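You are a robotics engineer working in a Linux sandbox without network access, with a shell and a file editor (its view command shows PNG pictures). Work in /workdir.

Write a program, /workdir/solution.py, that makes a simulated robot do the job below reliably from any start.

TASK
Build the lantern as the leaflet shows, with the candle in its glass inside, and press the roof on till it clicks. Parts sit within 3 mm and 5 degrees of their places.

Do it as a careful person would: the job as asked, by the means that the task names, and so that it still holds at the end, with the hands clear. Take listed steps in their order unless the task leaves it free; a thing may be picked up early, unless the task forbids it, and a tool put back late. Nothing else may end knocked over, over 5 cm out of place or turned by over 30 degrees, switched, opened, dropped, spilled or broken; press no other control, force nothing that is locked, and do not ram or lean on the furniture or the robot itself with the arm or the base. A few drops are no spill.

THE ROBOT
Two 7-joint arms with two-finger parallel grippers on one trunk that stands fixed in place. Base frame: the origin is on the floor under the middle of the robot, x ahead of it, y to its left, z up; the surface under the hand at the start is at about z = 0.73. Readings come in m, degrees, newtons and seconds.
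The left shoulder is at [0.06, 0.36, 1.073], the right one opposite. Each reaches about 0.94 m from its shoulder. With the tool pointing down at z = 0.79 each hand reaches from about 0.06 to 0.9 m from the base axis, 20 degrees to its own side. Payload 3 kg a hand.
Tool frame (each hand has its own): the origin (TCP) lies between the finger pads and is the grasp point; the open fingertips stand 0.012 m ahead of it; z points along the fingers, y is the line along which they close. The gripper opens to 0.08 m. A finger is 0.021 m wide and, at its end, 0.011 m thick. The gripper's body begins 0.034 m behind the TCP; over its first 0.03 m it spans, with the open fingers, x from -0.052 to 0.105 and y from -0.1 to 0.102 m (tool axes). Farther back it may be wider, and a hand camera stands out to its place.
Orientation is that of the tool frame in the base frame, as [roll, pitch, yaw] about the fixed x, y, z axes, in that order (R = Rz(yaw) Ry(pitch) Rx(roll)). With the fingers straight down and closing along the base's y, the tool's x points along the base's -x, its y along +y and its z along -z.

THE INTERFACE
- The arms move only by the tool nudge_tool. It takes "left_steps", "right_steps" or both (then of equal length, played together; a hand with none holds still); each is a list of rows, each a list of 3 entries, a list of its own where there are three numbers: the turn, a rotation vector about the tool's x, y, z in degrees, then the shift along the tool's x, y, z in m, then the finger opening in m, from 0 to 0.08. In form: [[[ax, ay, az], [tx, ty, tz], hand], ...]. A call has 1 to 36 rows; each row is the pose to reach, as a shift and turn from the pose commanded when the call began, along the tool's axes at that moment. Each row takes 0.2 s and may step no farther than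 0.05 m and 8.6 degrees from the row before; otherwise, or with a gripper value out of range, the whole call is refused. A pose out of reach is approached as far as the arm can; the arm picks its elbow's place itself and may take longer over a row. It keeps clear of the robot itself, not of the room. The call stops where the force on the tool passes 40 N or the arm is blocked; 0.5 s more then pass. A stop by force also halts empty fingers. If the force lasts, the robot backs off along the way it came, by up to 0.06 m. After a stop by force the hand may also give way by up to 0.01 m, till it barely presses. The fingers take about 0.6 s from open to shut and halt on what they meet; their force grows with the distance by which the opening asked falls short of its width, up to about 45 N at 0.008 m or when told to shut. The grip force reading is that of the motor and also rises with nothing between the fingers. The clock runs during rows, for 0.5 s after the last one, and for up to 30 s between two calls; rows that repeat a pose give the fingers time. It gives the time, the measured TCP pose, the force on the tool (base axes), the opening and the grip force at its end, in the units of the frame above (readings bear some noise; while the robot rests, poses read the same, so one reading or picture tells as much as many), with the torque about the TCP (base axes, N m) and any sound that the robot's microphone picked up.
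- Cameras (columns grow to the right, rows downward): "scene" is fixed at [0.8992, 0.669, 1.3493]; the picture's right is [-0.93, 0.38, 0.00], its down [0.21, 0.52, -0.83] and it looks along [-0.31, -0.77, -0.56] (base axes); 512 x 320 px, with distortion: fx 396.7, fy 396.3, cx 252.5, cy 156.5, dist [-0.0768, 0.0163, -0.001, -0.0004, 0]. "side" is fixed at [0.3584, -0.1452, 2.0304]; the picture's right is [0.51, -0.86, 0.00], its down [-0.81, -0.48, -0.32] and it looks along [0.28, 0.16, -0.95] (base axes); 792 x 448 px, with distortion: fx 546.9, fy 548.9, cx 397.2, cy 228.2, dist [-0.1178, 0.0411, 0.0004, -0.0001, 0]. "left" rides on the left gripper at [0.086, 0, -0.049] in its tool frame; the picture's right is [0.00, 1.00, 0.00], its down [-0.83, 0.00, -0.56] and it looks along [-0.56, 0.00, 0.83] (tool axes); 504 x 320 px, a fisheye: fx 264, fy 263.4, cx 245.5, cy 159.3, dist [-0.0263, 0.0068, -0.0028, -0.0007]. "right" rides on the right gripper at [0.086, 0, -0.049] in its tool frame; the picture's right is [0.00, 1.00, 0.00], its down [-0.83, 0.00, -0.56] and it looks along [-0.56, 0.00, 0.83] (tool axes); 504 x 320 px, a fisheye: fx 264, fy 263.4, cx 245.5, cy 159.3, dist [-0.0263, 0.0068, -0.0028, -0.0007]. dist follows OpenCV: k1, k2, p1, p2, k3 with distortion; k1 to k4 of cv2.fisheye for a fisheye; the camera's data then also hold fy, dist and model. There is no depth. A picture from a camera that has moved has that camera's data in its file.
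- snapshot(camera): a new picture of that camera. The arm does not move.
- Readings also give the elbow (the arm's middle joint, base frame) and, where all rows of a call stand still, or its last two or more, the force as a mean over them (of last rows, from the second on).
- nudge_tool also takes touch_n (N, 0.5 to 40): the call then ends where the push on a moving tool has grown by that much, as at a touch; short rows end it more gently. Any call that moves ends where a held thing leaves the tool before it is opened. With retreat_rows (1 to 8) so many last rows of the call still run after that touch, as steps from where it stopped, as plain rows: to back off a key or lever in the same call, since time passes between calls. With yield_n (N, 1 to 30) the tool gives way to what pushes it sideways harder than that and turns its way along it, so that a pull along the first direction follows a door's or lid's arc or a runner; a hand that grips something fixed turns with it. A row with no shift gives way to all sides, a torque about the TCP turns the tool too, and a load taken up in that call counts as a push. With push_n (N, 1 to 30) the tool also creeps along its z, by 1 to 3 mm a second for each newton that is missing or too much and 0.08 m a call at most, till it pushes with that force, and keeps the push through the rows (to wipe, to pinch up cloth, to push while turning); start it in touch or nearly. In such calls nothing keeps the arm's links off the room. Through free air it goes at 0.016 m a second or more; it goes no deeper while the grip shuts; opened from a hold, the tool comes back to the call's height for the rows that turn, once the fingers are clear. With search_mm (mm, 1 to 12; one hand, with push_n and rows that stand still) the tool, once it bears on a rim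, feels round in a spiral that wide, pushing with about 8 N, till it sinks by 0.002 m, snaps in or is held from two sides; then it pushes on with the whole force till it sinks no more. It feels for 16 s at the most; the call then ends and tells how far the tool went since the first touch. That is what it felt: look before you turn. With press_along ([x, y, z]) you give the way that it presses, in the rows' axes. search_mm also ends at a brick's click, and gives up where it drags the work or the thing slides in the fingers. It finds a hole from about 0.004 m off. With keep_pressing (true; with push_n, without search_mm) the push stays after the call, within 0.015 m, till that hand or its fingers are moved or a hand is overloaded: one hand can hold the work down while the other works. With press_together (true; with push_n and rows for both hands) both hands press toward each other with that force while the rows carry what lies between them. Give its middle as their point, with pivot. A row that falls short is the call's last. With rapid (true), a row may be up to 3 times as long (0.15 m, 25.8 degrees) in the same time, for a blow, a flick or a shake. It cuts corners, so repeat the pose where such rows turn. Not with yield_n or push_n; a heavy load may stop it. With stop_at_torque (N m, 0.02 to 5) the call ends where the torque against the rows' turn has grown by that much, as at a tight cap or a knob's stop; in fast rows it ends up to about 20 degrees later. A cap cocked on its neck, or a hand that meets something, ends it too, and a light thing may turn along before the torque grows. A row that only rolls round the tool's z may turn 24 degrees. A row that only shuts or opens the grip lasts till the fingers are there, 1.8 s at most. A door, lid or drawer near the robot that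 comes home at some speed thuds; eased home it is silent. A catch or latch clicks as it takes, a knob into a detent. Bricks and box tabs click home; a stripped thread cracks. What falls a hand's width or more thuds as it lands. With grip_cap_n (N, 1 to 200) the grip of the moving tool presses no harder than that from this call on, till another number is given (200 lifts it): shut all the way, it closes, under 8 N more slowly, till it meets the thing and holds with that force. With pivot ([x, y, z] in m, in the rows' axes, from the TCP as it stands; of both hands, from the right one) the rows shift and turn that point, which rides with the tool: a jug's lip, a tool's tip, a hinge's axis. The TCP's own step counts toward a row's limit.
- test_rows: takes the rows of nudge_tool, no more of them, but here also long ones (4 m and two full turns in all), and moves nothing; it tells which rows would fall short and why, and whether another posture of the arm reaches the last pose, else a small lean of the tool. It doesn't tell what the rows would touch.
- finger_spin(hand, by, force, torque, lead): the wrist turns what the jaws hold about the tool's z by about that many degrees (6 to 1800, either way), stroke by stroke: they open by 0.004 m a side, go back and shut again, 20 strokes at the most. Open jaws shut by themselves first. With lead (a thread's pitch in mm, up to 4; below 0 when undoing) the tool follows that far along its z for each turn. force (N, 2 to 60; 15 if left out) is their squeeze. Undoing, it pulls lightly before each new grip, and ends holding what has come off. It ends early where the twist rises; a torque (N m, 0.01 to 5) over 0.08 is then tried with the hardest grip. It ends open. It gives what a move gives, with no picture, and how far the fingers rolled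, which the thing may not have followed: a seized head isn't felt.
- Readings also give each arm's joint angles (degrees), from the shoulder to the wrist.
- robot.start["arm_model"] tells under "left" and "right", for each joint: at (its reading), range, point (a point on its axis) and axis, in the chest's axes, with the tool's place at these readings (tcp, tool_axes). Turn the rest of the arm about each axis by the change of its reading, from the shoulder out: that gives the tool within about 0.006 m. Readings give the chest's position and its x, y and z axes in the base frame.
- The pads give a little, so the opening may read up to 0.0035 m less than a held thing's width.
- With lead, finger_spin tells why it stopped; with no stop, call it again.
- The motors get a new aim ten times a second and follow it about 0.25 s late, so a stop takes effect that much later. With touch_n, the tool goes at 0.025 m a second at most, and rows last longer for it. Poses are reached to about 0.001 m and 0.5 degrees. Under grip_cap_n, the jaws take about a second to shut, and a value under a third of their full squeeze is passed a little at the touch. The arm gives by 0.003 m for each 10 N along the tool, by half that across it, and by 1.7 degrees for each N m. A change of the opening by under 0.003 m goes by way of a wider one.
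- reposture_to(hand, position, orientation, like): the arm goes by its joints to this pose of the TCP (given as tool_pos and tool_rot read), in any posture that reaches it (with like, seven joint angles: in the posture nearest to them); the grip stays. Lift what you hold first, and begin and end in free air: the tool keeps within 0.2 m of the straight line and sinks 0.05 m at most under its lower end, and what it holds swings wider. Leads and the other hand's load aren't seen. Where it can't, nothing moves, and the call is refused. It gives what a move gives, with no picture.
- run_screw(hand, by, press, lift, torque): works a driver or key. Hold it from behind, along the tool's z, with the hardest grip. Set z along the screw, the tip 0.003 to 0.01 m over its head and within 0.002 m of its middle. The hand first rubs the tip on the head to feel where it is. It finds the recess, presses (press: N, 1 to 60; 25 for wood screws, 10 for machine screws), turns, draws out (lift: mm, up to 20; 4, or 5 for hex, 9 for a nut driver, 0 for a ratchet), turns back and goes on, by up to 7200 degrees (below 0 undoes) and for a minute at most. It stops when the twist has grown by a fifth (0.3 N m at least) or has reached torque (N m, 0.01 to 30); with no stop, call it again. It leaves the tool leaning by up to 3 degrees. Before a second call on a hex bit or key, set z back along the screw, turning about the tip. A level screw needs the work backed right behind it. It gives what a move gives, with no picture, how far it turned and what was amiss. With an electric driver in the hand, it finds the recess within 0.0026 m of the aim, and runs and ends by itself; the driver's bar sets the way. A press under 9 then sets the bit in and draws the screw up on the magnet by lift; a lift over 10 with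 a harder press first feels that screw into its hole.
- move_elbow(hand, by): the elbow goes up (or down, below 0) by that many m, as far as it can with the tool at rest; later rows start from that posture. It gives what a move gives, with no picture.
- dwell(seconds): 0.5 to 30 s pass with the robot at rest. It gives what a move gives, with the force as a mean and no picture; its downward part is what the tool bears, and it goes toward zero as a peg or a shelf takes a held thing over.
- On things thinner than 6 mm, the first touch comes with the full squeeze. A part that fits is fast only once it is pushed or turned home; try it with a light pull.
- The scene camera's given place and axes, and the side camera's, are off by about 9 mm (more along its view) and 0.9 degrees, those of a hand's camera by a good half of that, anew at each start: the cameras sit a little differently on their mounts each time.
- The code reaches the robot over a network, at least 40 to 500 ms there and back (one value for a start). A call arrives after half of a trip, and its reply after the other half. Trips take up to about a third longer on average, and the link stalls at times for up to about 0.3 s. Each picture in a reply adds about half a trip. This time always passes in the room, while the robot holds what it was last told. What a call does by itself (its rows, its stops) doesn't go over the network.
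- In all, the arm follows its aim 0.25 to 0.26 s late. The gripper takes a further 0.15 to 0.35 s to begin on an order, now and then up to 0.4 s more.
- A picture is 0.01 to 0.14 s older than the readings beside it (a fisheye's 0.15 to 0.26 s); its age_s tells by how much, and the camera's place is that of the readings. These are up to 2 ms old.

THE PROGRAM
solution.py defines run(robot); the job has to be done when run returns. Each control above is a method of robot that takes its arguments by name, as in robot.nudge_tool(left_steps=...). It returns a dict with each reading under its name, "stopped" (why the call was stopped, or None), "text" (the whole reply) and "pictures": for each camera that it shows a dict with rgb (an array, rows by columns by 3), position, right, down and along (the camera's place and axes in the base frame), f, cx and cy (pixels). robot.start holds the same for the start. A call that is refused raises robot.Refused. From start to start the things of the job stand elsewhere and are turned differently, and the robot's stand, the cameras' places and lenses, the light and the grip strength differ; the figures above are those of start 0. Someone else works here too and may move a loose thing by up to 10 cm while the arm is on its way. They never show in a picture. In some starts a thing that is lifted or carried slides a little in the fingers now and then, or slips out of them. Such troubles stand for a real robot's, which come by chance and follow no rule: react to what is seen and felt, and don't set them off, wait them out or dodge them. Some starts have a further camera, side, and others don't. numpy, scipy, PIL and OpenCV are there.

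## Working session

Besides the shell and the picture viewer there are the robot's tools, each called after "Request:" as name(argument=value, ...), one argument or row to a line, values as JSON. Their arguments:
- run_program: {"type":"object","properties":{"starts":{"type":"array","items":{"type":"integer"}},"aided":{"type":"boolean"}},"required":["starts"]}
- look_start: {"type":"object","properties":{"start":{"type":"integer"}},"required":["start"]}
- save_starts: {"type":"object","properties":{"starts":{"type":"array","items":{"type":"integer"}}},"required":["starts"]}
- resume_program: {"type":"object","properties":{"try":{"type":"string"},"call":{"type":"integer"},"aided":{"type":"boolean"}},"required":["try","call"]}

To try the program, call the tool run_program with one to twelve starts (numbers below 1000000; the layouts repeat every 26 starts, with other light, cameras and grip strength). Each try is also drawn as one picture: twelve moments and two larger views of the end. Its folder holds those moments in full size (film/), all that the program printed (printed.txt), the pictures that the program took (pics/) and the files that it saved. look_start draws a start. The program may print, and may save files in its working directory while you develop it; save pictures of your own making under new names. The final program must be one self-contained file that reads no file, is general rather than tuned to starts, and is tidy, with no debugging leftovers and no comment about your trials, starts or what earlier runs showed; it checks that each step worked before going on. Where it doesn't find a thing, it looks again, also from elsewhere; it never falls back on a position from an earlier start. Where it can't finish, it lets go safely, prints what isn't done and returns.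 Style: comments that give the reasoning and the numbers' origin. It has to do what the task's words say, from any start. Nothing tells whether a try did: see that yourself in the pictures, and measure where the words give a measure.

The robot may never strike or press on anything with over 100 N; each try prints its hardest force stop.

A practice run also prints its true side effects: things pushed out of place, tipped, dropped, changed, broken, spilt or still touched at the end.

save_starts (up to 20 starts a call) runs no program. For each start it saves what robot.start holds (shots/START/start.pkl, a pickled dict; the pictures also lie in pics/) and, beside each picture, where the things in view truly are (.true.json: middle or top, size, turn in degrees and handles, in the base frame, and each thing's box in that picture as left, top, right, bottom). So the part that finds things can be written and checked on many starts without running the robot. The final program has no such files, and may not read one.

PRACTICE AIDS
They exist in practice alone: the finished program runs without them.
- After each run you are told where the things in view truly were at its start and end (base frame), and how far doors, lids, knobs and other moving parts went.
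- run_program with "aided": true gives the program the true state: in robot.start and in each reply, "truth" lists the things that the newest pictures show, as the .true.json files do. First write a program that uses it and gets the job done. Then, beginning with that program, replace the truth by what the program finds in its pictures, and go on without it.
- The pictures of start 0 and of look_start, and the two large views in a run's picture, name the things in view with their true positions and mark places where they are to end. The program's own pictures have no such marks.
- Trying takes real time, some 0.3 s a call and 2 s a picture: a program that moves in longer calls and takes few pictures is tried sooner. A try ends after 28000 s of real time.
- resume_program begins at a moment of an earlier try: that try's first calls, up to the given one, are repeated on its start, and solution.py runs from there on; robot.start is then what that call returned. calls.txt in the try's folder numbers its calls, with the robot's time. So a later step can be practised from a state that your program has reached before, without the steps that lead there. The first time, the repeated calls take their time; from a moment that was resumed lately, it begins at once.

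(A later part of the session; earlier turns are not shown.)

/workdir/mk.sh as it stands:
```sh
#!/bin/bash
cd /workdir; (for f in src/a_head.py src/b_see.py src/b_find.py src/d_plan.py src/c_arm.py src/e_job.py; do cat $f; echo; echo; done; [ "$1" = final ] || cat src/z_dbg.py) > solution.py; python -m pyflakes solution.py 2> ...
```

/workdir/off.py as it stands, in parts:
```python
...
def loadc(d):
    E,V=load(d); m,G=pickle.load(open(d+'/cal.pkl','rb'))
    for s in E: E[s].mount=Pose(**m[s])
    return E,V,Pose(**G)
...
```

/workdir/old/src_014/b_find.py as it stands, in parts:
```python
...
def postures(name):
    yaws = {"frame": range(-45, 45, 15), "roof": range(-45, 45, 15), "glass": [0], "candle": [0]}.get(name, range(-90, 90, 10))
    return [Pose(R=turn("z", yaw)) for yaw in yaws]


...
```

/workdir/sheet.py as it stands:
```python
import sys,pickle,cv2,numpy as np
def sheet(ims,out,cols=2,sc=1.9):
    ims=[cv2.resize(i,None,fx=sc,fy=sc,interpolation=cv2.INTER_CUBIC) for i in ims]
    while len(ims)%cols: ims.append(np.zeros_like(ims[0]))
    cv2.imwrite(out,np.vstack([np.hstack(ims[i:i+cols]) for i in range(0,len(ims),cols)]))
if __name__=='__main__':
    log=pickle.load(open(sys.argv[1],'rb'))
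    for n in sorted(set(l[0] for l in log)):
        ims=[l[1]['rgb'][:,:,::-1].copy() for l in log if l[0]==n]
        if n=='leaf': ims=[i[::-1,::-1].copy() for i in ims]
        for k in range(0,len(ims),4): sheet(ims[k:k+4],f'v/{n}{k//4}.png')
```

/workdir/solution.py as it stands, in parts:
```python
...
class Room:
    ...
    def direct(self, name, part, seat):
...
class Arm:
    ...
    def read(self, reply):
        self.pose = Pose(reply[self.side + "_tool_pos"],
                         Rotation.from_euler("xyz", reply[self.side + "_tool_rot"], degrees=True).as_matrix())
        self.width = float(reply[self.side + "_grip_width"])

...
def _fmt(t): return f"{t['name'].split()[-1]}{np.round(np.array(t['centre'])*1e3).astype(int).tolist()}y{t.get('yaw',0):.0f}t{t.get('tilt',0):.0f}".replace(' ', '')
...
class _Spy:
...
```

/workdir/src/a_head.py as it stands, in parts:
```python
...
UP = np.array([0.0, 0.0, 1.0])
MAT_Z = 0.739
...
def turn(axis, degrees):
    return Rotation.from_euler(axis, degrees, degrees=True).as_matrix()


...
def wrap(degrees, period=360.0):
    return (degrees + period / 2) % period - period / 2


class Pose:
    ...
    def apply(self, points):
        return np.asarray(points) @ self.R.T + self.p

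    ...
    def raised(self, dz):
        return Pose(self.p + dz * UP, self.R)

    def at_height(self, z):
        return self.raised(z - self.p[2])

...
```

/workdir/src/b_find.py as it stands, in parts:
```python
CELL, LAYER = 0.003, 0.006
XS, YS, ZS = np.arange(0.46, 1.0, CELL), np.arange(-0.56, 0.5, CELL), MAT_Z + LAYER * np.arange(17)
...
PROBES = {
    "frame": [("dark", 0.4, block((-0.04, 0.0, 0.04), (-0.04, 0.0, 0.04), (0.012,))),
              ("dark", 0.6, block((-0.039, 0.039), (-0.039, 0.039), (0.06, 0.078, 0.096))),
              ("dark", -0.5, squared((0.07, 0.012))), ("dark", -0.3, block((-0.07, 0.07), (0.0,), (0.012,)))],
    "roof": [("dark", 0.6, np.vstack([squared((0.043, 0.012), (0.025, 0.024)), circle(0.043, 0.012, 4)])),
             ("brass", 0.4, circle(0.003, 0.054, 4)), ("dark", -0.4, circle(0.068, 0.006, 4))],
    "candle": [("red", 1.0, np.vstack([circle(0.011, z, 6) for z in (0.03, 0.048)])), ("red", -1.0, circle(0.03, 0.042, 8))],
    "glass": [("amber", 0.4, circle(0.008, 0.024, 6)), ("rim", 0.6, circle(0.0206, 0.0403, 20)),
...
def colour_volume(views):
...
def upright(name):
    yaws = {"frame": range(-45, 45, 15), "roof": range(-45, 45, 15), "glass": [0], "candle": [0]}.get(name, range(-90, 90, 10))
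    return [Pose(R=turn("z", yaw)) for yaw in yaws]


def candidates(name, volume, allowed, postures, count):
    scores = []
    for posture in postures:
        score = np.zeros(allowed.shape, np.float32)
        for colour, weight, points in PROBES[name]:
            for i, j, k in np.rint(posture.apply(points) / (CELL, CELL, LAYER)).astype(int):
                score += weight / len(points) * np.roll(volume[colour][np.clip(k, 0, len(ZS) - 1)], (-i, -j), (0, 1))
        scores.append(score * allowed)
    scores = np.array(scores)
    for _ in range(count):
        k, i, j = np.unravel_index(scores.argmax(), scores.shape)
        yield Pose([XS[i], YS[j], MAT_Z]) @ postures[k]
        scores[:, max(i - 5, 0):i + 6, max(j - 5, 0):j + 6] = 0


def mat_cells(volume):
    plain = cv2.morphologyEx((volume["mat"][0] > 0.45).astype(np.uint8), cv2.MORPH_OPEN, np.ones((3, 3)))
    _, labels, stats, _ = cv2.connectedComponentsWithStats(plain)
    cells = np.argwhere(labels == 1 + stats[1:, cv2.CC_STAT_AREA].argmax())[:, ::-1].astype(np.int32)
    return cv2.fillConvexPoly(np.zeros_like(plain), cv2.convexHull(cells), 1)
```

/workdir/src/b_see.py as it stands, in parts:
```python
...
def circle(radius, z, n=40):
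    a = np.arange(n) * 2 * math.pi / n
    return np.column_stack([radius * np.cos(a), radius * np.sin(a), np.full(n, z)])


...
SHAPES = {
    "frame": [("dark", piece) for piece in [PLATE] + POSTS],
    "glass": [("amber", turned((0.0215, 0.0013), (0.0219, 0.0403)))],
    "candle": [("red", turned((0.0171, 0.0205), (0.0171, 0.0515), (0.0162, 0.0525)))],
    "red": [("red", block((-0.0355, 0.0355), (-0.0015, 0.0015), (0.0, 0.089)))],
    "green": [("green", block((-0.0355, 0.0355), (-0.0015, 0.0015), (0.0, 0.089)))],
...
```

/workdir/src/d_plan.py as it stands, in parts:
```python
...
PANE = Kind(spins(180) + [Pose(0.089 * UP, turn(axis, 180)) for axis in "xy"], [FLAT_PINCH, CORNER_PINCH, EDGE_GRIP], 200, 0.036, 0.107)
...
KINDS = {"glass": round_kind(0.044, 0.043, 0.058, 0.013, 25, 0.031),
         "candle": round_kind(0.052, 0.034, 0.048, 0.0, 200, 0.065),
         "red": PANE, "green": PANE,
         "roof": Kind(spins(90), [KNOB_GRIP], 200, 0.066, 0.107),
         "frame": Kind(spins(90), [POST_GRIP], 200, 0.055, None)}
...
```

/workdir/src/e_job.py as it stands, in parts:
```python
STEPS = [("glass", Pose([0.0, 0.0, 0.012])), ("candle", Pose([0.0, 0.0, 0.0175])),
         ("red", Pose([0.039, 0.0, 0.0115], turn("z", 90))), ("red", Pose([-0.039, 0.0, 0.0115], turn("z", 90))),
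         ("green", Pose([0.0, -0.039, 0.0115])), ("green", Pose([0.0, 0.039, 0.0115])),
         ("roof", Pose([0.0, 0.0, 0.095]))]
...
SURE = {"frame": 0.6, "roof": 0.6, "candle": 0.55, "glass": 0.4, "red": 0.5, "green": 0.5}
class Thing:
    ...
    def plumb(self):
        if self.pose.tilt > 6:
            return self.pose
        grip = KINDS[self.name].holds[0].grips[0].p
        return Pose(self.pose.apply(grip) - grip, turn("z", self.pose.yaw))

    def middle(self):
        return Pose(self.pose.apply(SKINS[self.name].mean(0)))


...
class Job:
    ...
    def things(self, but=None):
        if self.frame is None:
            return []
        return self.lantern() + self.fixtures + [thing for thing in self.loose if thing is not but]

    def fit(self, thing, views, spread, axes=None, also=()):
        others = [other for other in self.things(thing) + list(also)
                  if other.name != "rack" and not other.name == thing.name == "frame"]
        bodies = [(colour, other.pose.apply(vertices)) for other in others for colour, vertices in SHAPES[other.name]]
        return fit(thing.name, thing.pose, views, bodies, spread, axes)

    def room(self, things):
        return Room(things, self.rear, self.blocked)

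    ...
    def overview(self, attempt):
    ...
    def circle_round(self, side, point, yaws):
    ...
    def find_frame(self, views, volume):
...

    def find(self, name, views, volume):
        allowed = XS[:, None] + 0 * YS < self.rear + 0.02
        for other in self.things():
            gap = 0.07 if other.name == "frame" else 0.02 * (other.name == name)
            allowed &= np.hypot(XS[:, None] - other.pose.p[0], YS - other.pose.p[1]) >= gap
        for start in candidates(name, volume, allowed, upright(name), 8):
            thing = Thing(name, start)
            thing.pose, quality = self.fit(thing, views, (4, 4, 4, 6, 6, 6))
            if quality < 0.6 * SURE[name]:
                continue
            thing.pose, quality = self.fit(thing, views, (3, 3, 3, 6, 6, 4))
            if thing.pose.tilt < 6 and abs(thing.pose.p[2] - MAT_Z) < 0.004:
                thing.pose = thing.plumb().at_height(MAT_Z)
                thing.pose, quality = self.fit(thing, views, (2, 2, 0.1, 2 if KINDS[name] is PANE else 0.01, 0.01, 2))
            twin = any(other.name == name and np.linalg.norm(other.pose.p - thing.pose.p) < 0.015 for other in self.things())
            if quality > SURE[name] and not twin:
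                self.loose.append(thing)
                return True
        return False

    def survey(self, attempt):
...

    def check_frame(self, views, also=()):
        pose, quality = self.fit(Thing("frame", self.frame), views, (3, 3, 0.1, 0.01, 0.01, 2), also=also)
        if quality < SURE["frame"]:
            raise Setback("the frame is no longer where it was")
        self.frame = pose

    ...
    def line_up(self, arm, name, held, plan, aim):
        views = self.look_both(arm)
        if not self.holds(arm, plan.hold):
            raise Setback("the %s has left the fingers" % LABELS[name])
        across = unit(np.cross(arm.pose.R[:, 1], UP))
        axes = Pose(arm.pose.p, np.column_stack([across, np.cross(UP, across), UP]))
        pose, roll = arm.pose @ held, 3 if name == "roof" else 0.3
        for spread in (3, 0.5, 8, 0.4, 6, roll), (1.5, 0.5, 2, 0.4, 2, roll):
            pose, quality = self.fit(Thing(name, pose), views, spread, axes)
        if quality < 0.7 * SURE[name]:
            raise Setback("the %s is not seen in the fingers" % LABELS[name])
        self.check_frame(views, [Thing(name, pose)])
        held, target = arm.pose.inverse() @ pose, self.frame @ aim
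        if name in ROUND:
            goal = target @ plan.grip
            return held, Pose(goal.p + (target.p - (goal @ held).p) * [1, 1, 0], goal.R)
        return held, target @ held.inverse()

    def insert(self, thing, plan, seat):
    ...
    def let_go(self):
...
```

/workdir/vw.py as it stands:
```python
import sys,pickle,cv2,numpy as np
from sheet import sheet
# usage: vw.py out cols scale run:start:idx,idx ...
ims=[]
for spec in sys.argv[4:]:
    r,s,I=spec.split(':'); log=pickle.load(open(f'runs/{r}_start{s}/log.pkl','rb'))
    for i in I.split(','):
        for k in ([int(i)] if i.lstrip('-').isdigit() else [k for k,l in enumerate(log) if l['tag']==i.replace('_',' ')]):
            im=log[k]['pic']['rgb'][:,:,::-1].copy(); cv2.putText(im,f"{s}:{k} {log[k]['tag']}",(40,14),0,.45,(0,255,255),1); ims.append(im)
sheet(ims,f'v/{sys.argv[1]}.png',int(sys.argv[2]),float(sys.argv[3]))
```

```bash
cd /workdir && grep -h "test" runs/017_start33/trace.txt | head -4; grep -h "test" runs/017_start*/trace.txt | wc -l; grep -h "fit [a-z]* 2 " runs/017_start*/trace.txt | grep -v "(3, 0.5" | sed 's/(.*) .* -> //' | cut -c1-110 | awk '{printf "%s%s", $0, (NR%2?" |":"\n")}' | sed 's/  */ /g; s/fit //g'; python vw.py a 3 1 017:33:17,22,27,28,29,47
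```

```text
    test every row is in reach
    test every row is in reach
    test every row is in reach
    test every row is in reach
35
 glass 2 [734.1,-69.5,869.9]y-0.3t2.8 q0.49 err [ 2.1 0.6 -2.1] 0.3s | frame 2 [729.9,-69.9,739.0]y-0.1t0.0 q0.96 err [-0.1 0.1 -0. ] 0.6s
 frame 2 [730.1,-69.8,739.0]y-0.1t0.0 q0.97 err [ 0.1 0.2 -0. ] 0.4s | glass 2 [730.6,-69.5,750.9]y-0.1t0.5 q0.47 err [-0.3 0.3 -0.1] 0.2s
 candle 2 [729.6,-69.6,870.5]y0.2t0.9 q0.75 err [ 0.1 -0.7 0. ] 0.1s | frame 2 [730.1,-70.1,739.0]y-0.1t0.0 q0.95 err [ 0.1 -0.1 -0. ] 0.5s
 frame 2 [730.1,-70.0,739.0]y-0.1t0.0 q0.97 err [ 0.1 0. -0. ] 0.6s | candle 2 [730.0,-69.7,756.4]y-0.0t0.3 q0.66 err [ 0.1 0.2 -0.1] 0.1s
 red 2 [768.5,-69.4,872.0]y89.6t0.1 q0.88 err [0.5 0.5 0.5] 0.2s | frame 2 [730.0,-69.8,739.0]y-0.2t0.0 q0.96 err [ 0. 0.2 -0. ] 0.6s
 frame 2 [730.0,-69.7,738.9]y-0.0t0.0 q0.96 err [ 0. 0.3 -0.1] 0.6s | red 2 [769.2,-70.1,750.3]y89.2t0.7 q0.64 err [ 0.5 -0.5 -0.2] 0.1s
 red 2 [690.8,-69.5,863.5]y90.2t0.5 q0.88 err [-0.2 -0.1 -0. ] 0.1s | frame 2 [729.6,-69.9,738.9]y0.1t0.0 q0.97 err [-0.4 0.1 -0.1] 0.5s
 frame 2 [730.0,-69.6,738.9]y0.1t0.0 q0.98 err [-0. 0.4 -0.1] 0.6s | red 2 [691.1,-69.9,749.7]y90.3t0.5 q0.63 err [ 0.3 -0.2 -0.8] 0.1s
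 green 2 [729.7,-108.5,870.6]y0.0t0.3 q0.86 err [0.9 0.4 0.1] 0.1s | frame 2 [729.8,-70.2,738.9]y0.1t0.0 q0.96 err [-0.2 -0.2 -0.1] 0.5s
 frame 2 [729.7,-70.0,738.9]y0.1t0.0 q0.93 err [-0.3 0. -0.1] 0.5s | green 2 [729.7,-109.0,751.1]y0.0t0.4 q0.65 err [-0.6 -0. 0.6] 0.1s
 green 2 [730.9,-29.6,871.0]y0.4t0.2 q0.96 err [-0.2 0.4 0.5] 0.1s | frame 2 [729.9,-69.7,738.9]y0.1t0.0 q0.96 err [-0.1 0.3 -0.1] 0.5s
 frame 2 [730.2,-69.8,738.9]y0.0t0.0 q0.97 err [ 0.2 0.2 -0.1] 0.8s | green 2 [730.2,-30.8,749.1]y-0.1t0.1 q0.69 err [ 0.3 0.3 -1.4] 0.1s
 roof 2 [730.4,-66.2,868.4]y-0.0t0.5 q0.86 err [-0.4 0. 0.4] 0.3s | frame 2 [729.7,-69.8,738.9]y-0.1t0.0 q0.95 err [-0.3 0.2 -0.1] 0.5s
 frame 2 [729.5,-69.9,738.9]y-0.0t0.0 q0.91 err [-0.5 0.1 -0.1] 0.6s | roof 2 [730.0,-69.9,834.3]y0.0t0.2 q0.84 err [-0.1 0.2 0.3] 0.3s
 glass 2 [680.7,31.2,868.3]y-0.3t1.9 q0.50 err [ 0.3 0.2 -1.7] 0.3s | frame 2 [679.7,30.1,739.0]y-0.1t0.0 q0.97 err [-0.3 0.1 -0. ] 0.6s
 frame 2 [680.0,30.0,739.0]y-0.1t0.0 q0.96 err [-0. 0. -0.] 0.7s | glass 2 [679.4,29.8,749.9]y-0.1t0.1 q0.48 err [ 0.4 -0.1 -1.1] 0.4s
 candle 2 [680.9,29.8,869.0]y-0.2t1.0 q0.74 err [-0.6 0.1 -0.5] 0.1s | frame 2 [680.0,29.9,739.0]y-0.2t0.0 q0.95 err [-0. -0.1 -0. ] 0.6s
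 frame 2 [680.0,29.9,738.9]y-0.1t0.0 q0.96 err [ 0. -0.1 -0.1] 0.6s | candle 2 [680.2,30.1,756.3]y-0.1t0.3 q0.67 err [-0.7 0. -0.2] 0.1s
 red 2 [718.7,28.4,871.2]y90.0t0.2 q0.91 err [-0.1 -0.5 -0.3] 0.1s | frame 2 [680.0,29.9,738.9]y-0.1t0.0 q0.97 err [ 0. -0.1 -0.1] 0.4s
 frame 2 [680.1,29.9,738.9]y-0.0t0.0 q0.97 err [ 0.1 -0.1 -0.1] 0.6s | red 2 [719.0,29.8,750.2]y90.0t0.6 q0.73 err [-0.6 -0.1 -0.3] 0.1s
 red 2 [641.0,26.7,866.0]y90.2t0.6 q0.87 err [-0.2 -0.9 -0.5] 0.1s | frame 2 [679.9,29.9,738.9]y0.0t0.0 q0.97 err [-0.1 -0.1 -0.1] 0.6s
 frame 2 [679.9,30.0,739.0]y0.1t0.0 q0.98 err [-0.1 0. -0. ] 0.4s | red 2 [640.7,29.9,750.6]y90.1t0.7 q0.66 err [-0.8 -1.1 0.1] 0.1s
 green 2 [681.5,-10.7,871.2]y0.1t0.5 q0.92 err [ 1.1 0.2 -0.3] 0.1s | frame 2 [680.1,30.0,739.0]y0.1t0.0 q0.97 err [ 0.1 0. -0. ] 0.6s
 frame 2 [680.2,30.0,739.0]y0.0t0.0 q0.90 err [ 0.2 0. -0. ] 0.5s | green 2 [680.1,-9.0,750.8]y-0.1t0.6 q0.69 err [0.7 0.1 0.3] 0.1s
 green 2 [680.9,67.4,870.9]y0.5t0.4 q0.91 err [0.6 0.2 0.4] 0.2s | frame 2 [679.9,30.1,739.0]y-0.0t0.0 q0.97 err [-0.1 0.1 -0. ] 0.7s
 frame 2 [680.3,30.3,739.0]y0.0t0.0 q0.97 err [ 0.3 0.3 -0. ] 0.6s | green 2 [680.4,69.2,748.6]y0.0t0.3 q0.76 err [ 0.5 -0. -1.9] 0.1s
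 roof 2 [680.5,31.6,868.1]y0.1t0.2 q0.53 err [ 0.6 0.6 -0.9] 0.3s | frame 2 [679.8,30.4,739.0]y-0.3t0.0 q0.95 err [-0.2 0.4 -0. ] 0.5s
 frame 2 [679.5,30.3,739.0]y-0.3t0.0 q0.95 err [-0.5 0.3 -0. ] 0.6s | roof 2 [679.9,30.2,834.0]y-0.4t0.3 q0.91 err [ 0.1 0.3 -0. ] 0.3s
```

View /workdir/v/a.png

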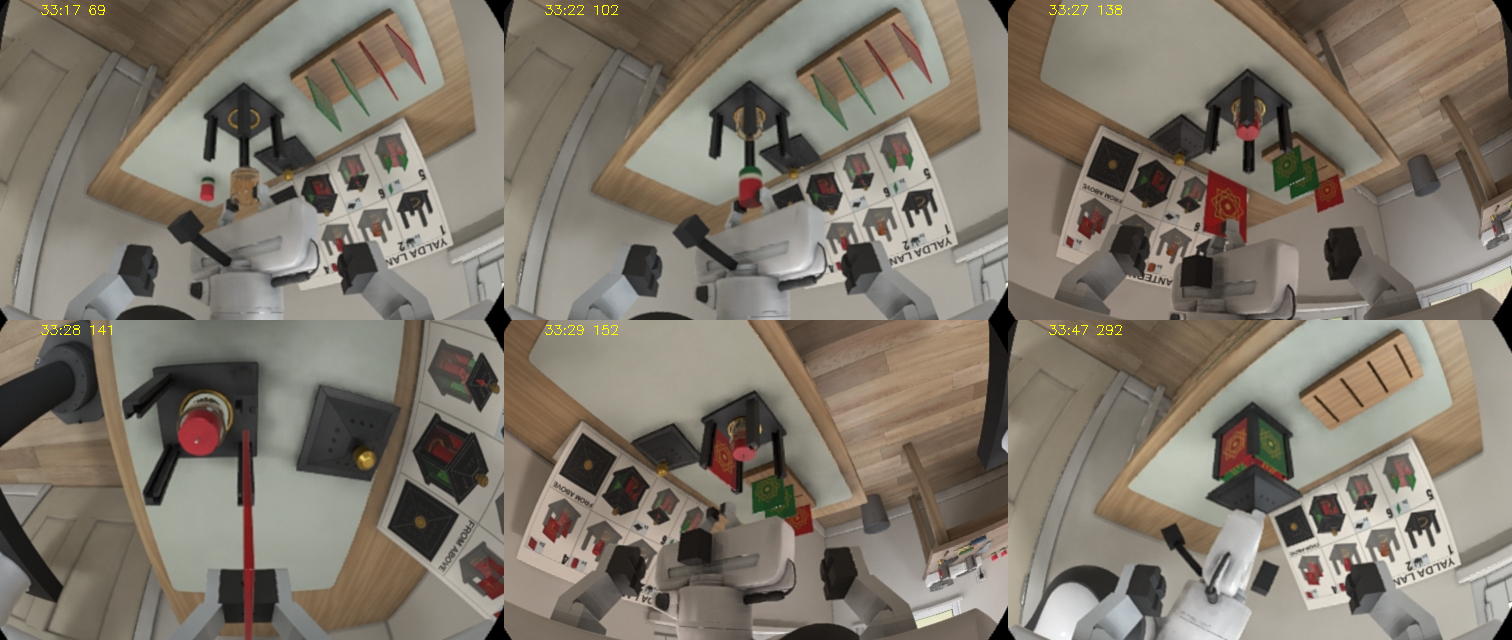

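```bash
cd /workdir && python - <<'EOF'
p='/workdir/src/e_job.py'; s=open(p).read()
s=s.replace('''        pose, roll = arm.pose @ held, 3 if name == "roof" else 0.3
        for spread in (3, 0.5, 8, 0.4, 6, roll), (1.5, 0.5, 2, 0.4, 2, roll):
            pose, quality = self.fit(Thing(name, pose), views, spread, axes)
''','''        thing, roll = Thing(name, arm.pose @ held), 3 if name == "roof" else 0.3
        pose, quality = self.fit(thing, views, (0.5, 0.4, 5, 0.3, 3 if name == "roof" else 0.7, roll), axes)
        for spread in (3, 0.5, 8, 0.4, 6, roll), (1.5, 0.5, 2, 0.4, 2, roll):
            thing.pose, better = self.fit(thing, views, spread, axes)
        if better > quality + 0.06:
            pose, quality = thing.pose, better
''')
open(p,'w').write(s)
EOF
cat > src/z_drop.py <<'EOF'

_DROP = dict(at=None, rng=None, todo=[])
_nudge1 = _Spy.nudge_tool
def _nudge(s, **k):
    if _DROP['rng'] is None: _DROP['rng'] = np.random.default_rng(int(s.start['pictures']['scene']['rgb'].sum()) + _SEED)
    if _DROP['at'] is None: return _nudge1(s, **k)
    key = 'left_steps' if 'left_steps' in k else 'right_steps'; rows = k[key]; n = max(1, int(len(rows) * _DROP['at']) - 2); _DROP['at'] = None
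    rows = [[a, b, c if i < n else 0.07] for i, (a, b, c) in enumerate(rows)][:n + 5]
    r = dict(_nudge1(s, **{key: rows})); print('  DROP', _STATE['n'], n)
    r['stopped'] = 'x'; r['text'] += ' the held thing left the tool'; return r
_Spy.nudge_tool = _nudge
_carry1 = Job.carry
def _carry(self, arm, name, held, goal):
    if name in _DROP['todo']: _DROP['todo'].remove(name); _DROP['at'] = _DROP['rng'].uniform(*_RANGE)
    return _carry1(self, arm, name, held, goal)
Job.carry = _carry
EOF
cat > /tmp/exp.py <<'EOF'
_SEED, _RANGE = 0, (0.3, 0.9)
def _build(self):
    self.survey(0); _DROP['todo'] = ['glass', 'candle', 'red', 'red', 'green', 'roof']
    for name, seat in [STEPS[i] for i in (0, 1, 2, 3, 4, 6)]:
        thing = [t for t in self.loose if t.name == name][0]; room = self.room(self.things(thing))
        plan = room.direct(name, thing.plumb(), self.frame @ seat)
        try:
            if plan.score > -5: self.insert(thing, plan, seat)
        except Setback as e: self.let_go()
    self.overview(0)
    print([_fmt(t) for t in {t['name'] + str(np.round(t['centre'], 2)): t for l in _PICS[-8:] for t in l['truth']}.values()])
Job.build = _build
EOF
./mk.sh; cat src/z_drop.py /tmp/exp.py >> solution.py
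```

```text
1034 solution.py
```

Request:
run_program(
  starts=[0,3,4,10,12,13],
  aided=true,
)

```text
start 0: the program ran to its end; ended at 297 s after 165 calls; force stops 0; side effects: none; picture: runs/018_start0/film.png
truly, at the start (base frame, m): amber votive glass middle [0.796, 0.071, 0.759], turned -148.0 degrees; striped votive candle middle [0.611, -0.236, 0.77], turned 78.0 degrees; lantern pane middle [0.715, 0.267, 0.783], turned 0.0 degrees; lantern pane middle [0.715, 0.167, 0.783], turned 0.0 degrees; lantern pane middle [0.715, 0.217, 0.783], turned 0.0 degrees; lantern pane middle [0.715, 0.117, 0.783], turned 0.0 degrees; lantern roof middle [0.827, -0.123, 0.77], turned -173.0 degrees; lantern frame middle [0.68, -0.02, 0.79], turned -90.0 degrees; lantern board middle [0.735, -0.02, 0.743], turned -90.0 degrees
truly, at the end (base frame, m): amber votive glass middle [0.747, -0.026, 0.766], turned -144.0 degrees; striped votive candle middle [0.694, -0.102, 0.77], turned 115.0 degrees; lantern pane middle [0.762, 0.06, 0.752], turned -107.0 degrees; lantern pane middle [0.789, 0.035, 0.748], turned -55.0 degrees; lantern pane middle [0.614, 0.106, 0.74], turned 11.0 degrees; lantern pane middle [0.716, 0.118, 0.783], turned 0.0 degrees; lantern roof middle [0.826, -0.106, 0.764], turned -62.0 degrees
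  DROP 61 10
  ! 75 heard: thud
  DROP 75 14
  DROP 89 13
  ! 101 heard: thud
  DROP 101 15
  ! 114 heard: thud
  DROP 114 9
  DROP 136 10
['glass[747,-26,766]y-144t26', 'candle[694,-102,770]y115t0', 'pane[762,60,752]y-107t99', 'pane[789,35,748]y-55t90', 'pane[614,106,740]y11t90', 'pane[716,118,783]y0t4', 'roof[826,-106,764]y-62t130', 'board[735,-20,743]y-90t0', 'frame[680,-20,790]y-90t0', 'leaflet[1028,-50,863]y-91t0']
Not in place: glass, candle, red pane, red pane, green pane, green pane, roof
t 297.2 cpu 31

start 3: the program ran to its end; ended at 266 s after 155 calls; force stops 0; side effects: lantern pane2 broken; lantern glass was dropped, not set down; lantern roof was dropped, not set down; picture: runs/018_start3/film.png
truly, at the start (base frame, m): amber votive glass middle [0.592, -0.158, 0.759], turned -54.0 degrees; striped votive candle middle [0.794, -0.093, 0.77], turned 70.0 degrees; lantern pane middle [0.715, 0.267, 0.783], turned 0.0 degrees; lantern pane middle [0.715, 0.167, 0.783], turned 0.0 degrees; lantern pane middle [0.715, 0.217, 0.783], turned 0.0 degrees; lantern pane middle [0.715, 0.117, 0.783], turned 0.0 degrees; lantern roof middle [0.728, -0.258, 0.77], turned -112.0 degrees; lantern frame middle [0.68, -0.02, 0.79], turned -90.0 degrees; lantern board middle [0.735, -0.02, 0.743], turned -90.0 degrees
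truly, at the end (base frame, m): amber votive glass middle [0.631, -0.099, 0.759], turned -56.0 degrees; striped votive candle middle [0.765, -0.053, 0.756], turned 91.0 degrees; lantern pane middle [0.713, 0.075, 0.777], turned 37.0 degrees; lantern pane middle [0.715, 0.163, 0.783], turned 0.0 degrees; lantern pane middle [12.39, 8.397, -59.957], turned 11.0 degrees; lantern pane middle [0.715, 0.118, 0.783], turned 0.0 degrees; lantern roof middle [0.709, -0.168, 0.77], turned -103.0 degrees
  DROP 59 9
  DROP 78 9
  ! 93 heard: thud
  DROP 93 16
  ! 105 heard: crash
  DROP 105 7
  ! 126 heard: thud
  DROP 126 10
['glass[631,-99,759]y-56t0', 'candle[765,-53,756]y91t90', 'pane[715,118,783]y0t4', 'pane[715,163,783]y0t4', 'pane[12390,8397,-59957]y11t14', 'roof[709,-168,770]y-103t0', 'board[735,-20,743]y-90t0', 'frame[680,-20,790]y-90t0', 'leaflet[1025,-1,863]y-90t0']
Not in place: glass, candle, red pane, red pane, green pane, green pane, roof
t 266.2 cpu 32

start 4: the program ran to its end; ended at 289 s after 151 calls; force stops 0; side effects: none; picture: runs/018_start4/film.png
truly, at the start (base frame, m): amber votive glass middle [0.721, -0.271, 0.759], turned -109.0 degrees; striped votive candle middle [0.647, -0.31, 0.77], turned -146.0 degrees; lantern pane middle [0.765, 0.217, 0.783], turned 0.0 degrees; lantern pane middle [0.765, 0.117, 0.783], turned 0.0 degrees; lantern pane middle [0.765, 0.167, 0.783], turned 0.0 degrees; lantern pane middle [0.765, 0.067, 0.783], turned 0.0 degrees; lantern roof middle [0.854, -0.294, 0.77], turned 149.0 degrees; lantern frame middle [0.73, -0.07, 0.79], turned -90.0 degrees; lantern board middle [0.785, -0.07, 0.743], turned -90.0 degrees
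truly, at the end (base frame, m): amber votive glass middle [0.721, -0.271, 0.759], turned -109.0 degrees; striped votive candle middle [0.706, -0.158, 0.77], turned -147.0 degrees; lantern pane middle [0.771, 0.097, 0.795], turned 0.0 degrees; lantern pane middle [0.765, 0.118, 0.783], turned 0.0 degrees; lantern pane middle [0.637, 0.138, 0.74], turned 65.0 degrees; lantern pane middle [0.765, 0.062, 0.783], turned 0.0 degrees; lantern roof middle [0.771, -0.112, 0.839], turned 180.0 degrees
  DROP 62 3
  DROP 73 14
  DROP 90 11
  DROP 106 9
  DROP 122 15
['glass[721,-271,759]y-109t0', 'candle[706,-158,770]y-147t0', 'pane[765,62,783]y0t4', 'pane[637,138,740]y65t90', 'roof[771,-112,839]y180t0', 'board[785,-70,743]y-90t0', 'frame[730,-70,790]y-90t0', 'leaflet[1069,-46,863]y-91t0']
Not in place: glass, candle, red pane, red pane, green pane, green pane, roof
t 288.9 cpu 29

start 10: the program ran to its end; ended at 291 s after 169 calls; force stops 0; side effects: lantern pane2 broken; picture: runs/018_start10/film.png
truly, at the start (base frame, m): amber votive glass middle [0.769, -0.098, 0.759], turned 176.0 degrees; striped votive candle middle [0.617, -0.246, 0.77], turned 70.0 degrees; lantern pane middle [0.715, 0.267, 0.783], turned 0.0 degrees; lantern pane middle [0.715, 0.167, 0.783], turned 0.0 degrees; lantern pane middle [0.715, 0.217, 0.783], turned 0.0 degrees; lantern pane middle [0.715, 0.117, 0.783], turned 0.0 degrees; lantern roof middle [0.826, -0.261, 0.77], turned -125.0 degrees; lantern frame middle [0.68, -0.02, 0.79], turned -90.0 degrees; lantern board middle [0.735, -0.02, 0.743], turned -90.0 degrees
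truly, at the end (base frame, m): amber votive glass middle [0.769, -0.099, 0.759], turned 176.0 degrees; striped votive candle middle [0.634, -0.184, 0.77], turned 71.0 degrees; lantern pane middle [0.737, -0.027, 0.782], turned 97.0 degrees; lantern pane middle [0.698, 0.042, 0.781], turned 5.0 degrees; lantern pane middle [12.388, 8.436, -60.024], turned 105.0 degrees; lantern pane middle [0.715, 0.113, 0.783], turned 0.0 degrees; lantern roof middle [0.69, -0.144, 0.765], turned 40.0 degrees
  DROP 64 2
  ! 81 heard: thud
  DROP 81 8
  DROP 98 13
  ! 110 heard: crash
  DROP 110 10
  ! 126 heard: thud
  DROP 126 10
  DROP 140 17
['glass[769,-99,759]y176t0', 'candle[634,-184,770]y71t0', 'pane[737,-27,782]y97t165', 'pane[698,42,781]y5t19', 'pane[12388,8436,-60024]y105t122', 'pane[715,113,783]y0t3', 'roof[690,-144,765]y40t135', 'board[735,-20,743]y-90t0', 'frame[681,-19,790]y-89t0', 'leaflet[1018,-15,863]y-92t0']
Not in place: glass, candle, red pane, red pane, green pane, green pane, roof
t 290.6 cpu 33

start 12: the program ran to its end; ended at 310 s after 169 calls; force stops 0; side effects: lantern pane2 broken; lantern roof was dropped, not set down; lantern glass was dropped, not set down; picture: runs/018_start12/film.png
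truly, at the start (base frame, m): amber votive glass middle [0.695, -0.131, 0.759], turned 139.0 degrees; striped votive candle middle [0.801, -0.089, 0.77], turned -134.0 degrees; lantern pane middle [0.715, 0.267, 0.783], turned 0.0 degrees; lantern pane middle [0.715, 0.167, 0.783], turned 0.0 degrees; lantern pane middle [0.715, 0.217, 0.783], turned 0.0 degrees; lantern pane middle [0.715, 0.117, 0.783], turned 0.0 degrees; lantern roof middle [0.803, -0.266, 0.77], turned -110.0 degrees; lantern frame middle [0.68, -0.02, 0.79], turned -90.0 degrees; lantern board middle [0.735, -0.02, 0.743], turned -90.0 degrees
truly, at the end (base frame, m): amber votive glass middle [0.684, -0.041, 0.776], turned 58.0 degrees; striped votive candle middle [0.763, -0.055, 0.756], turned -88.0 degrees; lantern pane middle [0.791, 0.074, 0.751], turned -164.0 degrees; lantern pane middle [0.703, 0.043, 0.781], turned 6.0 degrees; lantern pane middle [12.444, 8.407, -60.0], turned -81.0 degrees; lantern pane middle [0.715, 0.118, 0.783], turned 0.0 degrees; lantern roof middle [0.8, -0.258, 0.77], turned -110.0 degrees
  ! 65 heard: thud
  DROP 65 16
  DROP 76 8
  DROP 90 13
  ! 106 heard: thud
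  DROP 106 14
  ! 107 heard: crash, thud
  ! 118 heard: thud
  DROP 118 10
  DROP 140 5
['glass[684,-41,776]y58t0', 'candle[763,-55,756]y-88t90', 'pane[791,74,751]y-164t94', 'pane[703,43,781]y6t22', 'pane[12444,8407,-60000]y-81t90', 'pane[715,118,783]y0t4', 'roof[800,-258,770]y-110t0', 'board[735,-20,743]y-90t0', 'frame[680,-20,790]y-90t0', 'leaflet[1021,-30,863]y-93t0']
Not in place: glass, candle, red pane, red pane, green pane, green pane, roof
t 309.9 cpu 32

start 13: the program ran to its end; ended at 282 s after 157 calls; force stops 0; side effects: lantern candle on the floor; picture: runs/018_start13/film.png
truly, at the start (base frame, m): amber votive glass middle [0.634, -0.218, 0.759], turned 18.0 degrees; striped votive candle middle [0.592, -0.028, 0.77], turned -121.0 degrees; lantern pane middle [0.715, 0.317, 0.783], turned 0.0 degrees; lantern pane middle [0.715, 0.217, 0.783], turned 0.0 degrees; lantern pane middle [0.715, 0.267, 0.783], turned 0.0 degrees; lantern pane middle [0.715, 0.167, 0.783], turned 0.0 degrees; lantern roof middle [0.778, -0.254, 0.77], turned -91.0 degrees; lantern frame middle [0.68, 0.03, 0.79], turned -90.0 degrees; lantern board middle [0.735, 0.03, 0.743], turned -90.0 degrees
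truly, at the end (base frame, m): amber votive glass middle [0.692, -0.274, 0.759], turned 19.0 degrees; striped votive candle middle [0.561, -0.02, 0.021], turned -126.0 degrees; lantern pane middle [0.631, 0.202, 0.751], turned 26.0 degrees; lantern pane middle [0.704, 0.1, 0.777], turned 6.0 degrees; lantern pane middle [0.802, 0.196, 0.751], turned 51.0 degrees; lantern pane middle [0.715, 0.163, 0.783], turned 0.0 degrees; lantern roof middle [0.761, -0.204, 0.77], turned -91.0 degrees
  ! 70 heard: thud, thud
  DROP 70 10
  ! 85 heard: thud
  DROP 85 12
  ! 97 heard: thud
  DROP 97 7
  ! 109 heard: thud
  DROP 109 9
  ! 128 heard: thud
  DROP 128 8
['glass[692,-274,759]y19t0', 'candle[561,-20,21]y-126t180', 'pane[631,202,751]y26t95', 'pane[704,100,777]y6t33', 'pane[802,196,751]y51t98', 'pane[715,163,783]y0t3', 'roof[761,-204,770]y-91t0', 'board[735,30,743]y-90t0', 'frame[680,30,790]y-90t0', 'leaflet[1007,23,863]y-90t0']
Not in place: glass, candle, red pane, red pane, green pane, green pane, roof
t 282.2 cpu 30
```

```bash
cd /workdir && python vw.py a 3 1.05 018:0:-2,-1,-6 018:3:-2 018:12:-2 018:13:-7
```

```text
(no output)
```

View /workdir/v/a.png

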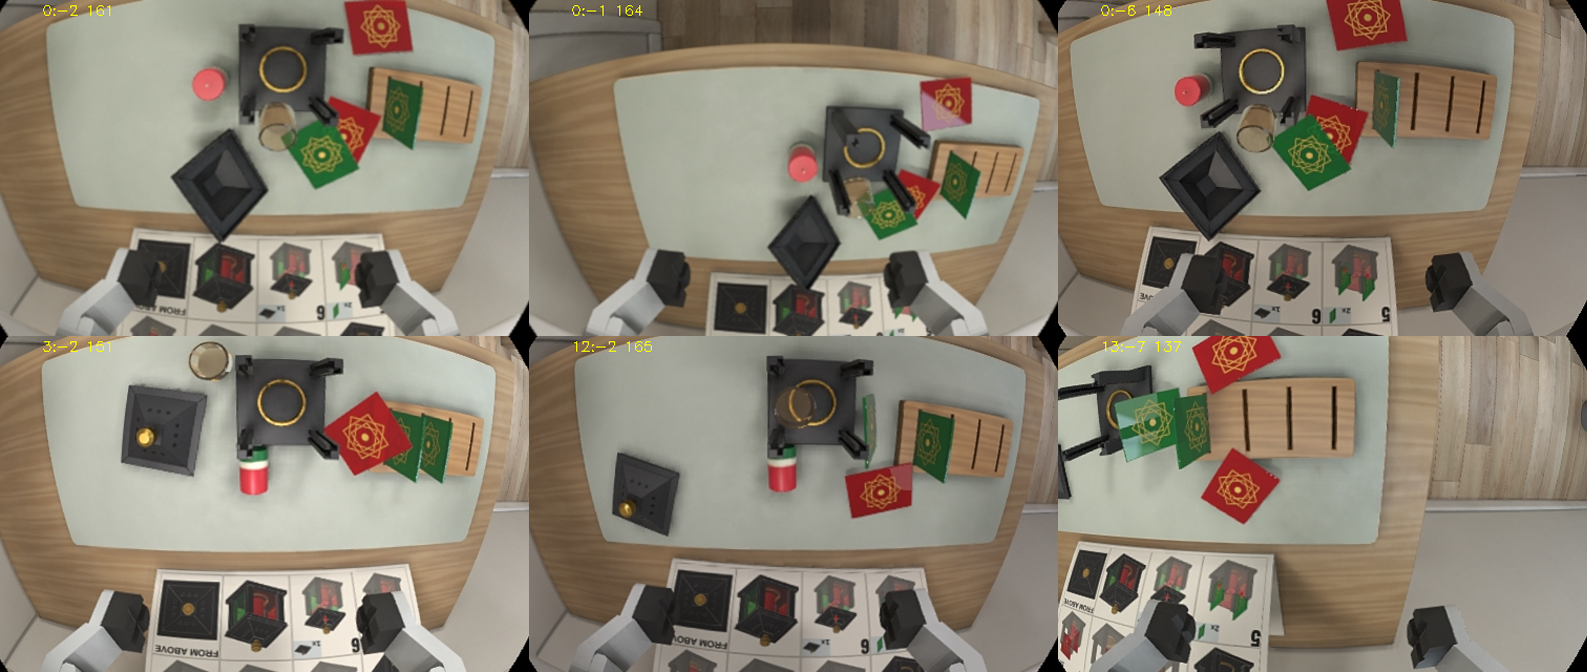

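```bash
cd /workdir && python - <<'EOF'
p='/workdir/src/b_find.py'; s=open(p).read()
s=s.replace('''("red", -1.0, circle(0.03, 0.042, 8))],''','''("red", -1.0, circle(0.03, 0.042, 8)),
               ("green", 0.3, circle(0.011, 0.006, 6))],''')
i=s.index("def candidates"); j=s.index("def mat_cells")
s=s[:i]+'''def fallen(name):
    corners = np.vstack([vertices for _, vertices in SHAPES[name]] + [[0.0, 0.0, 0.0]])
    level = [turn("z", yaw) @ turn("x", 90) for yaw in range(0, 360, 15)]
    return [Pose(-R @ corners.mean(0) * [1, 1, 0] - (corners @ R[2]).min() * UP, R)
            for R in level + list(Rotation.random(400, 0).as_matrix())]


def candidates(name, volume, allowed, postures, count, per_place=1):
    scores = np.zeros((len(postures), *allowed.shape), np.float32)
    for score, posture in zip(scores, postures):
        for colour, weight, points in PROBES[name]:
            for i, j, k in np.rint(posture.apply(points) / (CELL, CELL, LAYER)).astype(int):
                score += weight / len(points) * np.roll(volume[colour][np.clip(k, 0, len(ZS) - 1)], (-i, -j), (0, 1))
    scores *= allowed
    for _ in range(count):
        _, i, j = np.unravel_index(scores.argmax(), scores.shape)
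        i, j = max(i - 5, 0), max(j - 5, 0)
        place = scores[:, i:i + 11, j:j + 11]
        for k in np.argsort(-place.max((1, 2)))[:per_place]:
            di, dj = np.unravel_index(place[k].argmax(), place[k].shape)
            yield Pose([XS[i + di], YS[j + dj], MAT_Z]) @ postures[k]
        place[:] = 0


'''+s[j:]
open(p,'w').write(s)

p='/workdir/src/e_job.py'; s=open(p).read()
i=s.index("    def find(self"); j=s.index("    def check_frame")
s=s[:i]+'''    def unclaimed(self, name, frame_gap):
        allowed = XS[:, None] + 0 * YS < self.rear + 0.02
        for other in self.things():
            gap = frame_gap if other.name == "frame" else 0.02 * (other.name == name)
            allowed &= np.hypot(XS[:, None] - other.pose.p[0], YS - other.pose.p[1]) >= gap
        return allowed

    def is_new(self, thing):
        return not any(other.name == thing.name and np.linalg.norm(other.middle().p - thing.middle().p) < 0.008
                       for other in self.things())

    def polish(self, thing, views):
        thing.pose, quality = self.fit(thing, views, (3, 3, 3, 6, 6, 4), thing.middle())
        if thing.pose.tilt < 6 and abs(thing.pose.p[2] - MAT_Z) < 0.004:
            thing.pose = thing.plumb().at_height(MAT_Z)
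            thing.pose, quality = self.fit(thing, views, (2, 2, 0.1, 2 if KINDS[thing.name] is PANE else 0.01, 0.01, 2))
        return quality * self.is_new(thing)

    def find_upright(self, name, views, volume):
        for start in candidates(name, volume, self.unclaimed(name, 0.07), upright(name), 8):
            thing = Thing(name, start)
            thing.pose, quality = self.fit(thing, views, (4, 4, 4, 6, 6, 6))
            if quality > 0.6 * SURE[name] and self.polish(thing, views) > SURE[name]:
                self.loose.append(thing)
                return True
        return False

    def find_fallen(self, name, seats, views, volume):
        starts = [self.frame @ seat.raised(dz) for seat in seats for dz in (0.0, 0.012)]
        found = []
        for start in starts + list(candidates(name, volume, self.unclaimed(name, 0.0), fallen(name), 4, per_place=5)):
            thing = Thing(name, start)
            for spread in (6, 6, 8, 12, 12, 12), (4, 4, 4, 8, 8, 8):
                thing.pose, quality = self.fit(thing, views, spread, thing.middle())
            found.append((quality * self.is_new(thing), thing))
        found.sort(key=lambda option: -option[0])
        views = views + self.close_ups(found[0][1].middle().p)
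        quality, thing = max(((self.polish(thing, views), thing) for _, thing in found[:4]), key=lambda option: option[0])
        if quality > 0.8 * SURE[name]:
            self.loose.append(thing)

    def close_ups(self, point):
        return self.circle_round("left" if point[1] > 0 else "right", point, (50, 0, -60, -120))

    def survey(self, attempt):
        self.loose = []
        views = self.overview(attempt)
        volume = colour_volume(views)
        self.mat = mat_cells(volume)
        self.rear = XS[self.mat.sum(1) > 30].max()
        self.find_frame(views, volume)
        volume = colour_volume(views)
        to_do = STEPS[len(self.built):]
        unseen = [name for name, _ in to_do if not self.find_upright(name, views, volume)]
        panes = [thing.pose for thing in self.loose if KINDS[thing.name] is PANE]
        if len(panes) == 4 and not self.fixtures:
            self.fixtures = [Thing("rack", Pose(np.mean([pane.p for pane in panes], 0), turn("z", wrap(panes[0].yaw, 180))))]
        for name in unseen:
            self.find_fallen(name, [seat for part, seat in to_do[:1] if part == name], views, volume)

'''+s[j:]
open(p,'w').write(s)
EOF
cat > t12.py <<'EOF'
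exec(open('off.py').read()+open('src/c_arm.py').read()+open('src/e_job.py').read())
class M(Job):
    def overview(s,a): return s.V
    def close_ups(s,p): return []
    def polish(s,t,v): t.q=Job.polish(s,t,v); return t.q
for d in sys.argv[2:]:
    E,V,F=loadc('runs/'+d); m=M.__new__(M); m.frame=m.home=F; m.built=[];m.fixtures=[];m.blocked=[]; m.V=V[-8:]; t0=time.time(); m.survey(0)
    T=list({t['name'] + str(np.round(t['centre'], 2)): t for l in m.V for t in l.truth}.values()); out=[]
    for th in m.loose:
        n='pane' if th.name in('red','green') else th.name; h=dict(glass=.02,candle=.0305,roof=.031,pane=.0445)[n]; c=th.pose.apply([0,0,h])
        t=min((t for t in T if t['name'].endswith(n)),key=lambda t:np.linalg.norm(c-t['centre'])); out.append(f"{th.name} q{th.q:.2f} e{np.linalg.norm(c-t['centre'])*1e3:.0f} t{th.pose.tilt:.0f}/{t['tilt']:.0f}")
    print(d,round(time.time()-t0),' | '.join(out),flush=True)
EOF
(python t12.py - 018_start0 018_start3 018_start4 > v/o1.txt 2>&1 & python t12.py - 018_start10 018_start12 018_start13 > v/o2.txt 2>&1; wait); cat v/o1.txt v/o2.txt
```

```text
018_start0 137 glass q0.45 e2 t18/26 | candle q0.85 e1 t0/0 | green q0.77 e2 t1/4 | red q0.95 e1 t90/90 | green q0.96 e0 t90/90 | roof q0.75 e1 t130/130
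018_start3 70 glass q0.87 e1 t0/0 | green q0.69 e2 t1/4 | green q0.79 e2 t1/4 | roof q0.89 e0 t0/0 | candle q0.76 e1 t90/90 | red q0.90 e0 t51/51
018_start4 76 glass q0.83 e0 t0/0 | candle q0.82 e1 t0/0 | red q0.51 e13 t13/4 | green q0.80 e1 t1/4 | red q0.94 e1 t90/90 | green q0.40 e21 t177/33
018_start10 112 glass q0.78 e0 t0/0 | candle q0.87 e1 t0/0 | green q0.65 e2 t1/3 | green q0.86 e1 t18/19 | roof q0.79 e1 t135/135
018_start12 104 green q0.76 e2 t1/4 | green q0.81 e1 t22/22 | roof q0.94 e1 t0/0 | glass q0.42 e27 t36/0 | candle q0.76 e2 t91/90 | red q0.95 e1 t86/94
018_start13 74 glass q0.79 e0 t0/0 | green q0.74 e1 t1/3 | roof q0.92 e1 t0/0 | red q0.96 e1 t85/95 | green q0.92 e0 t33/33
```

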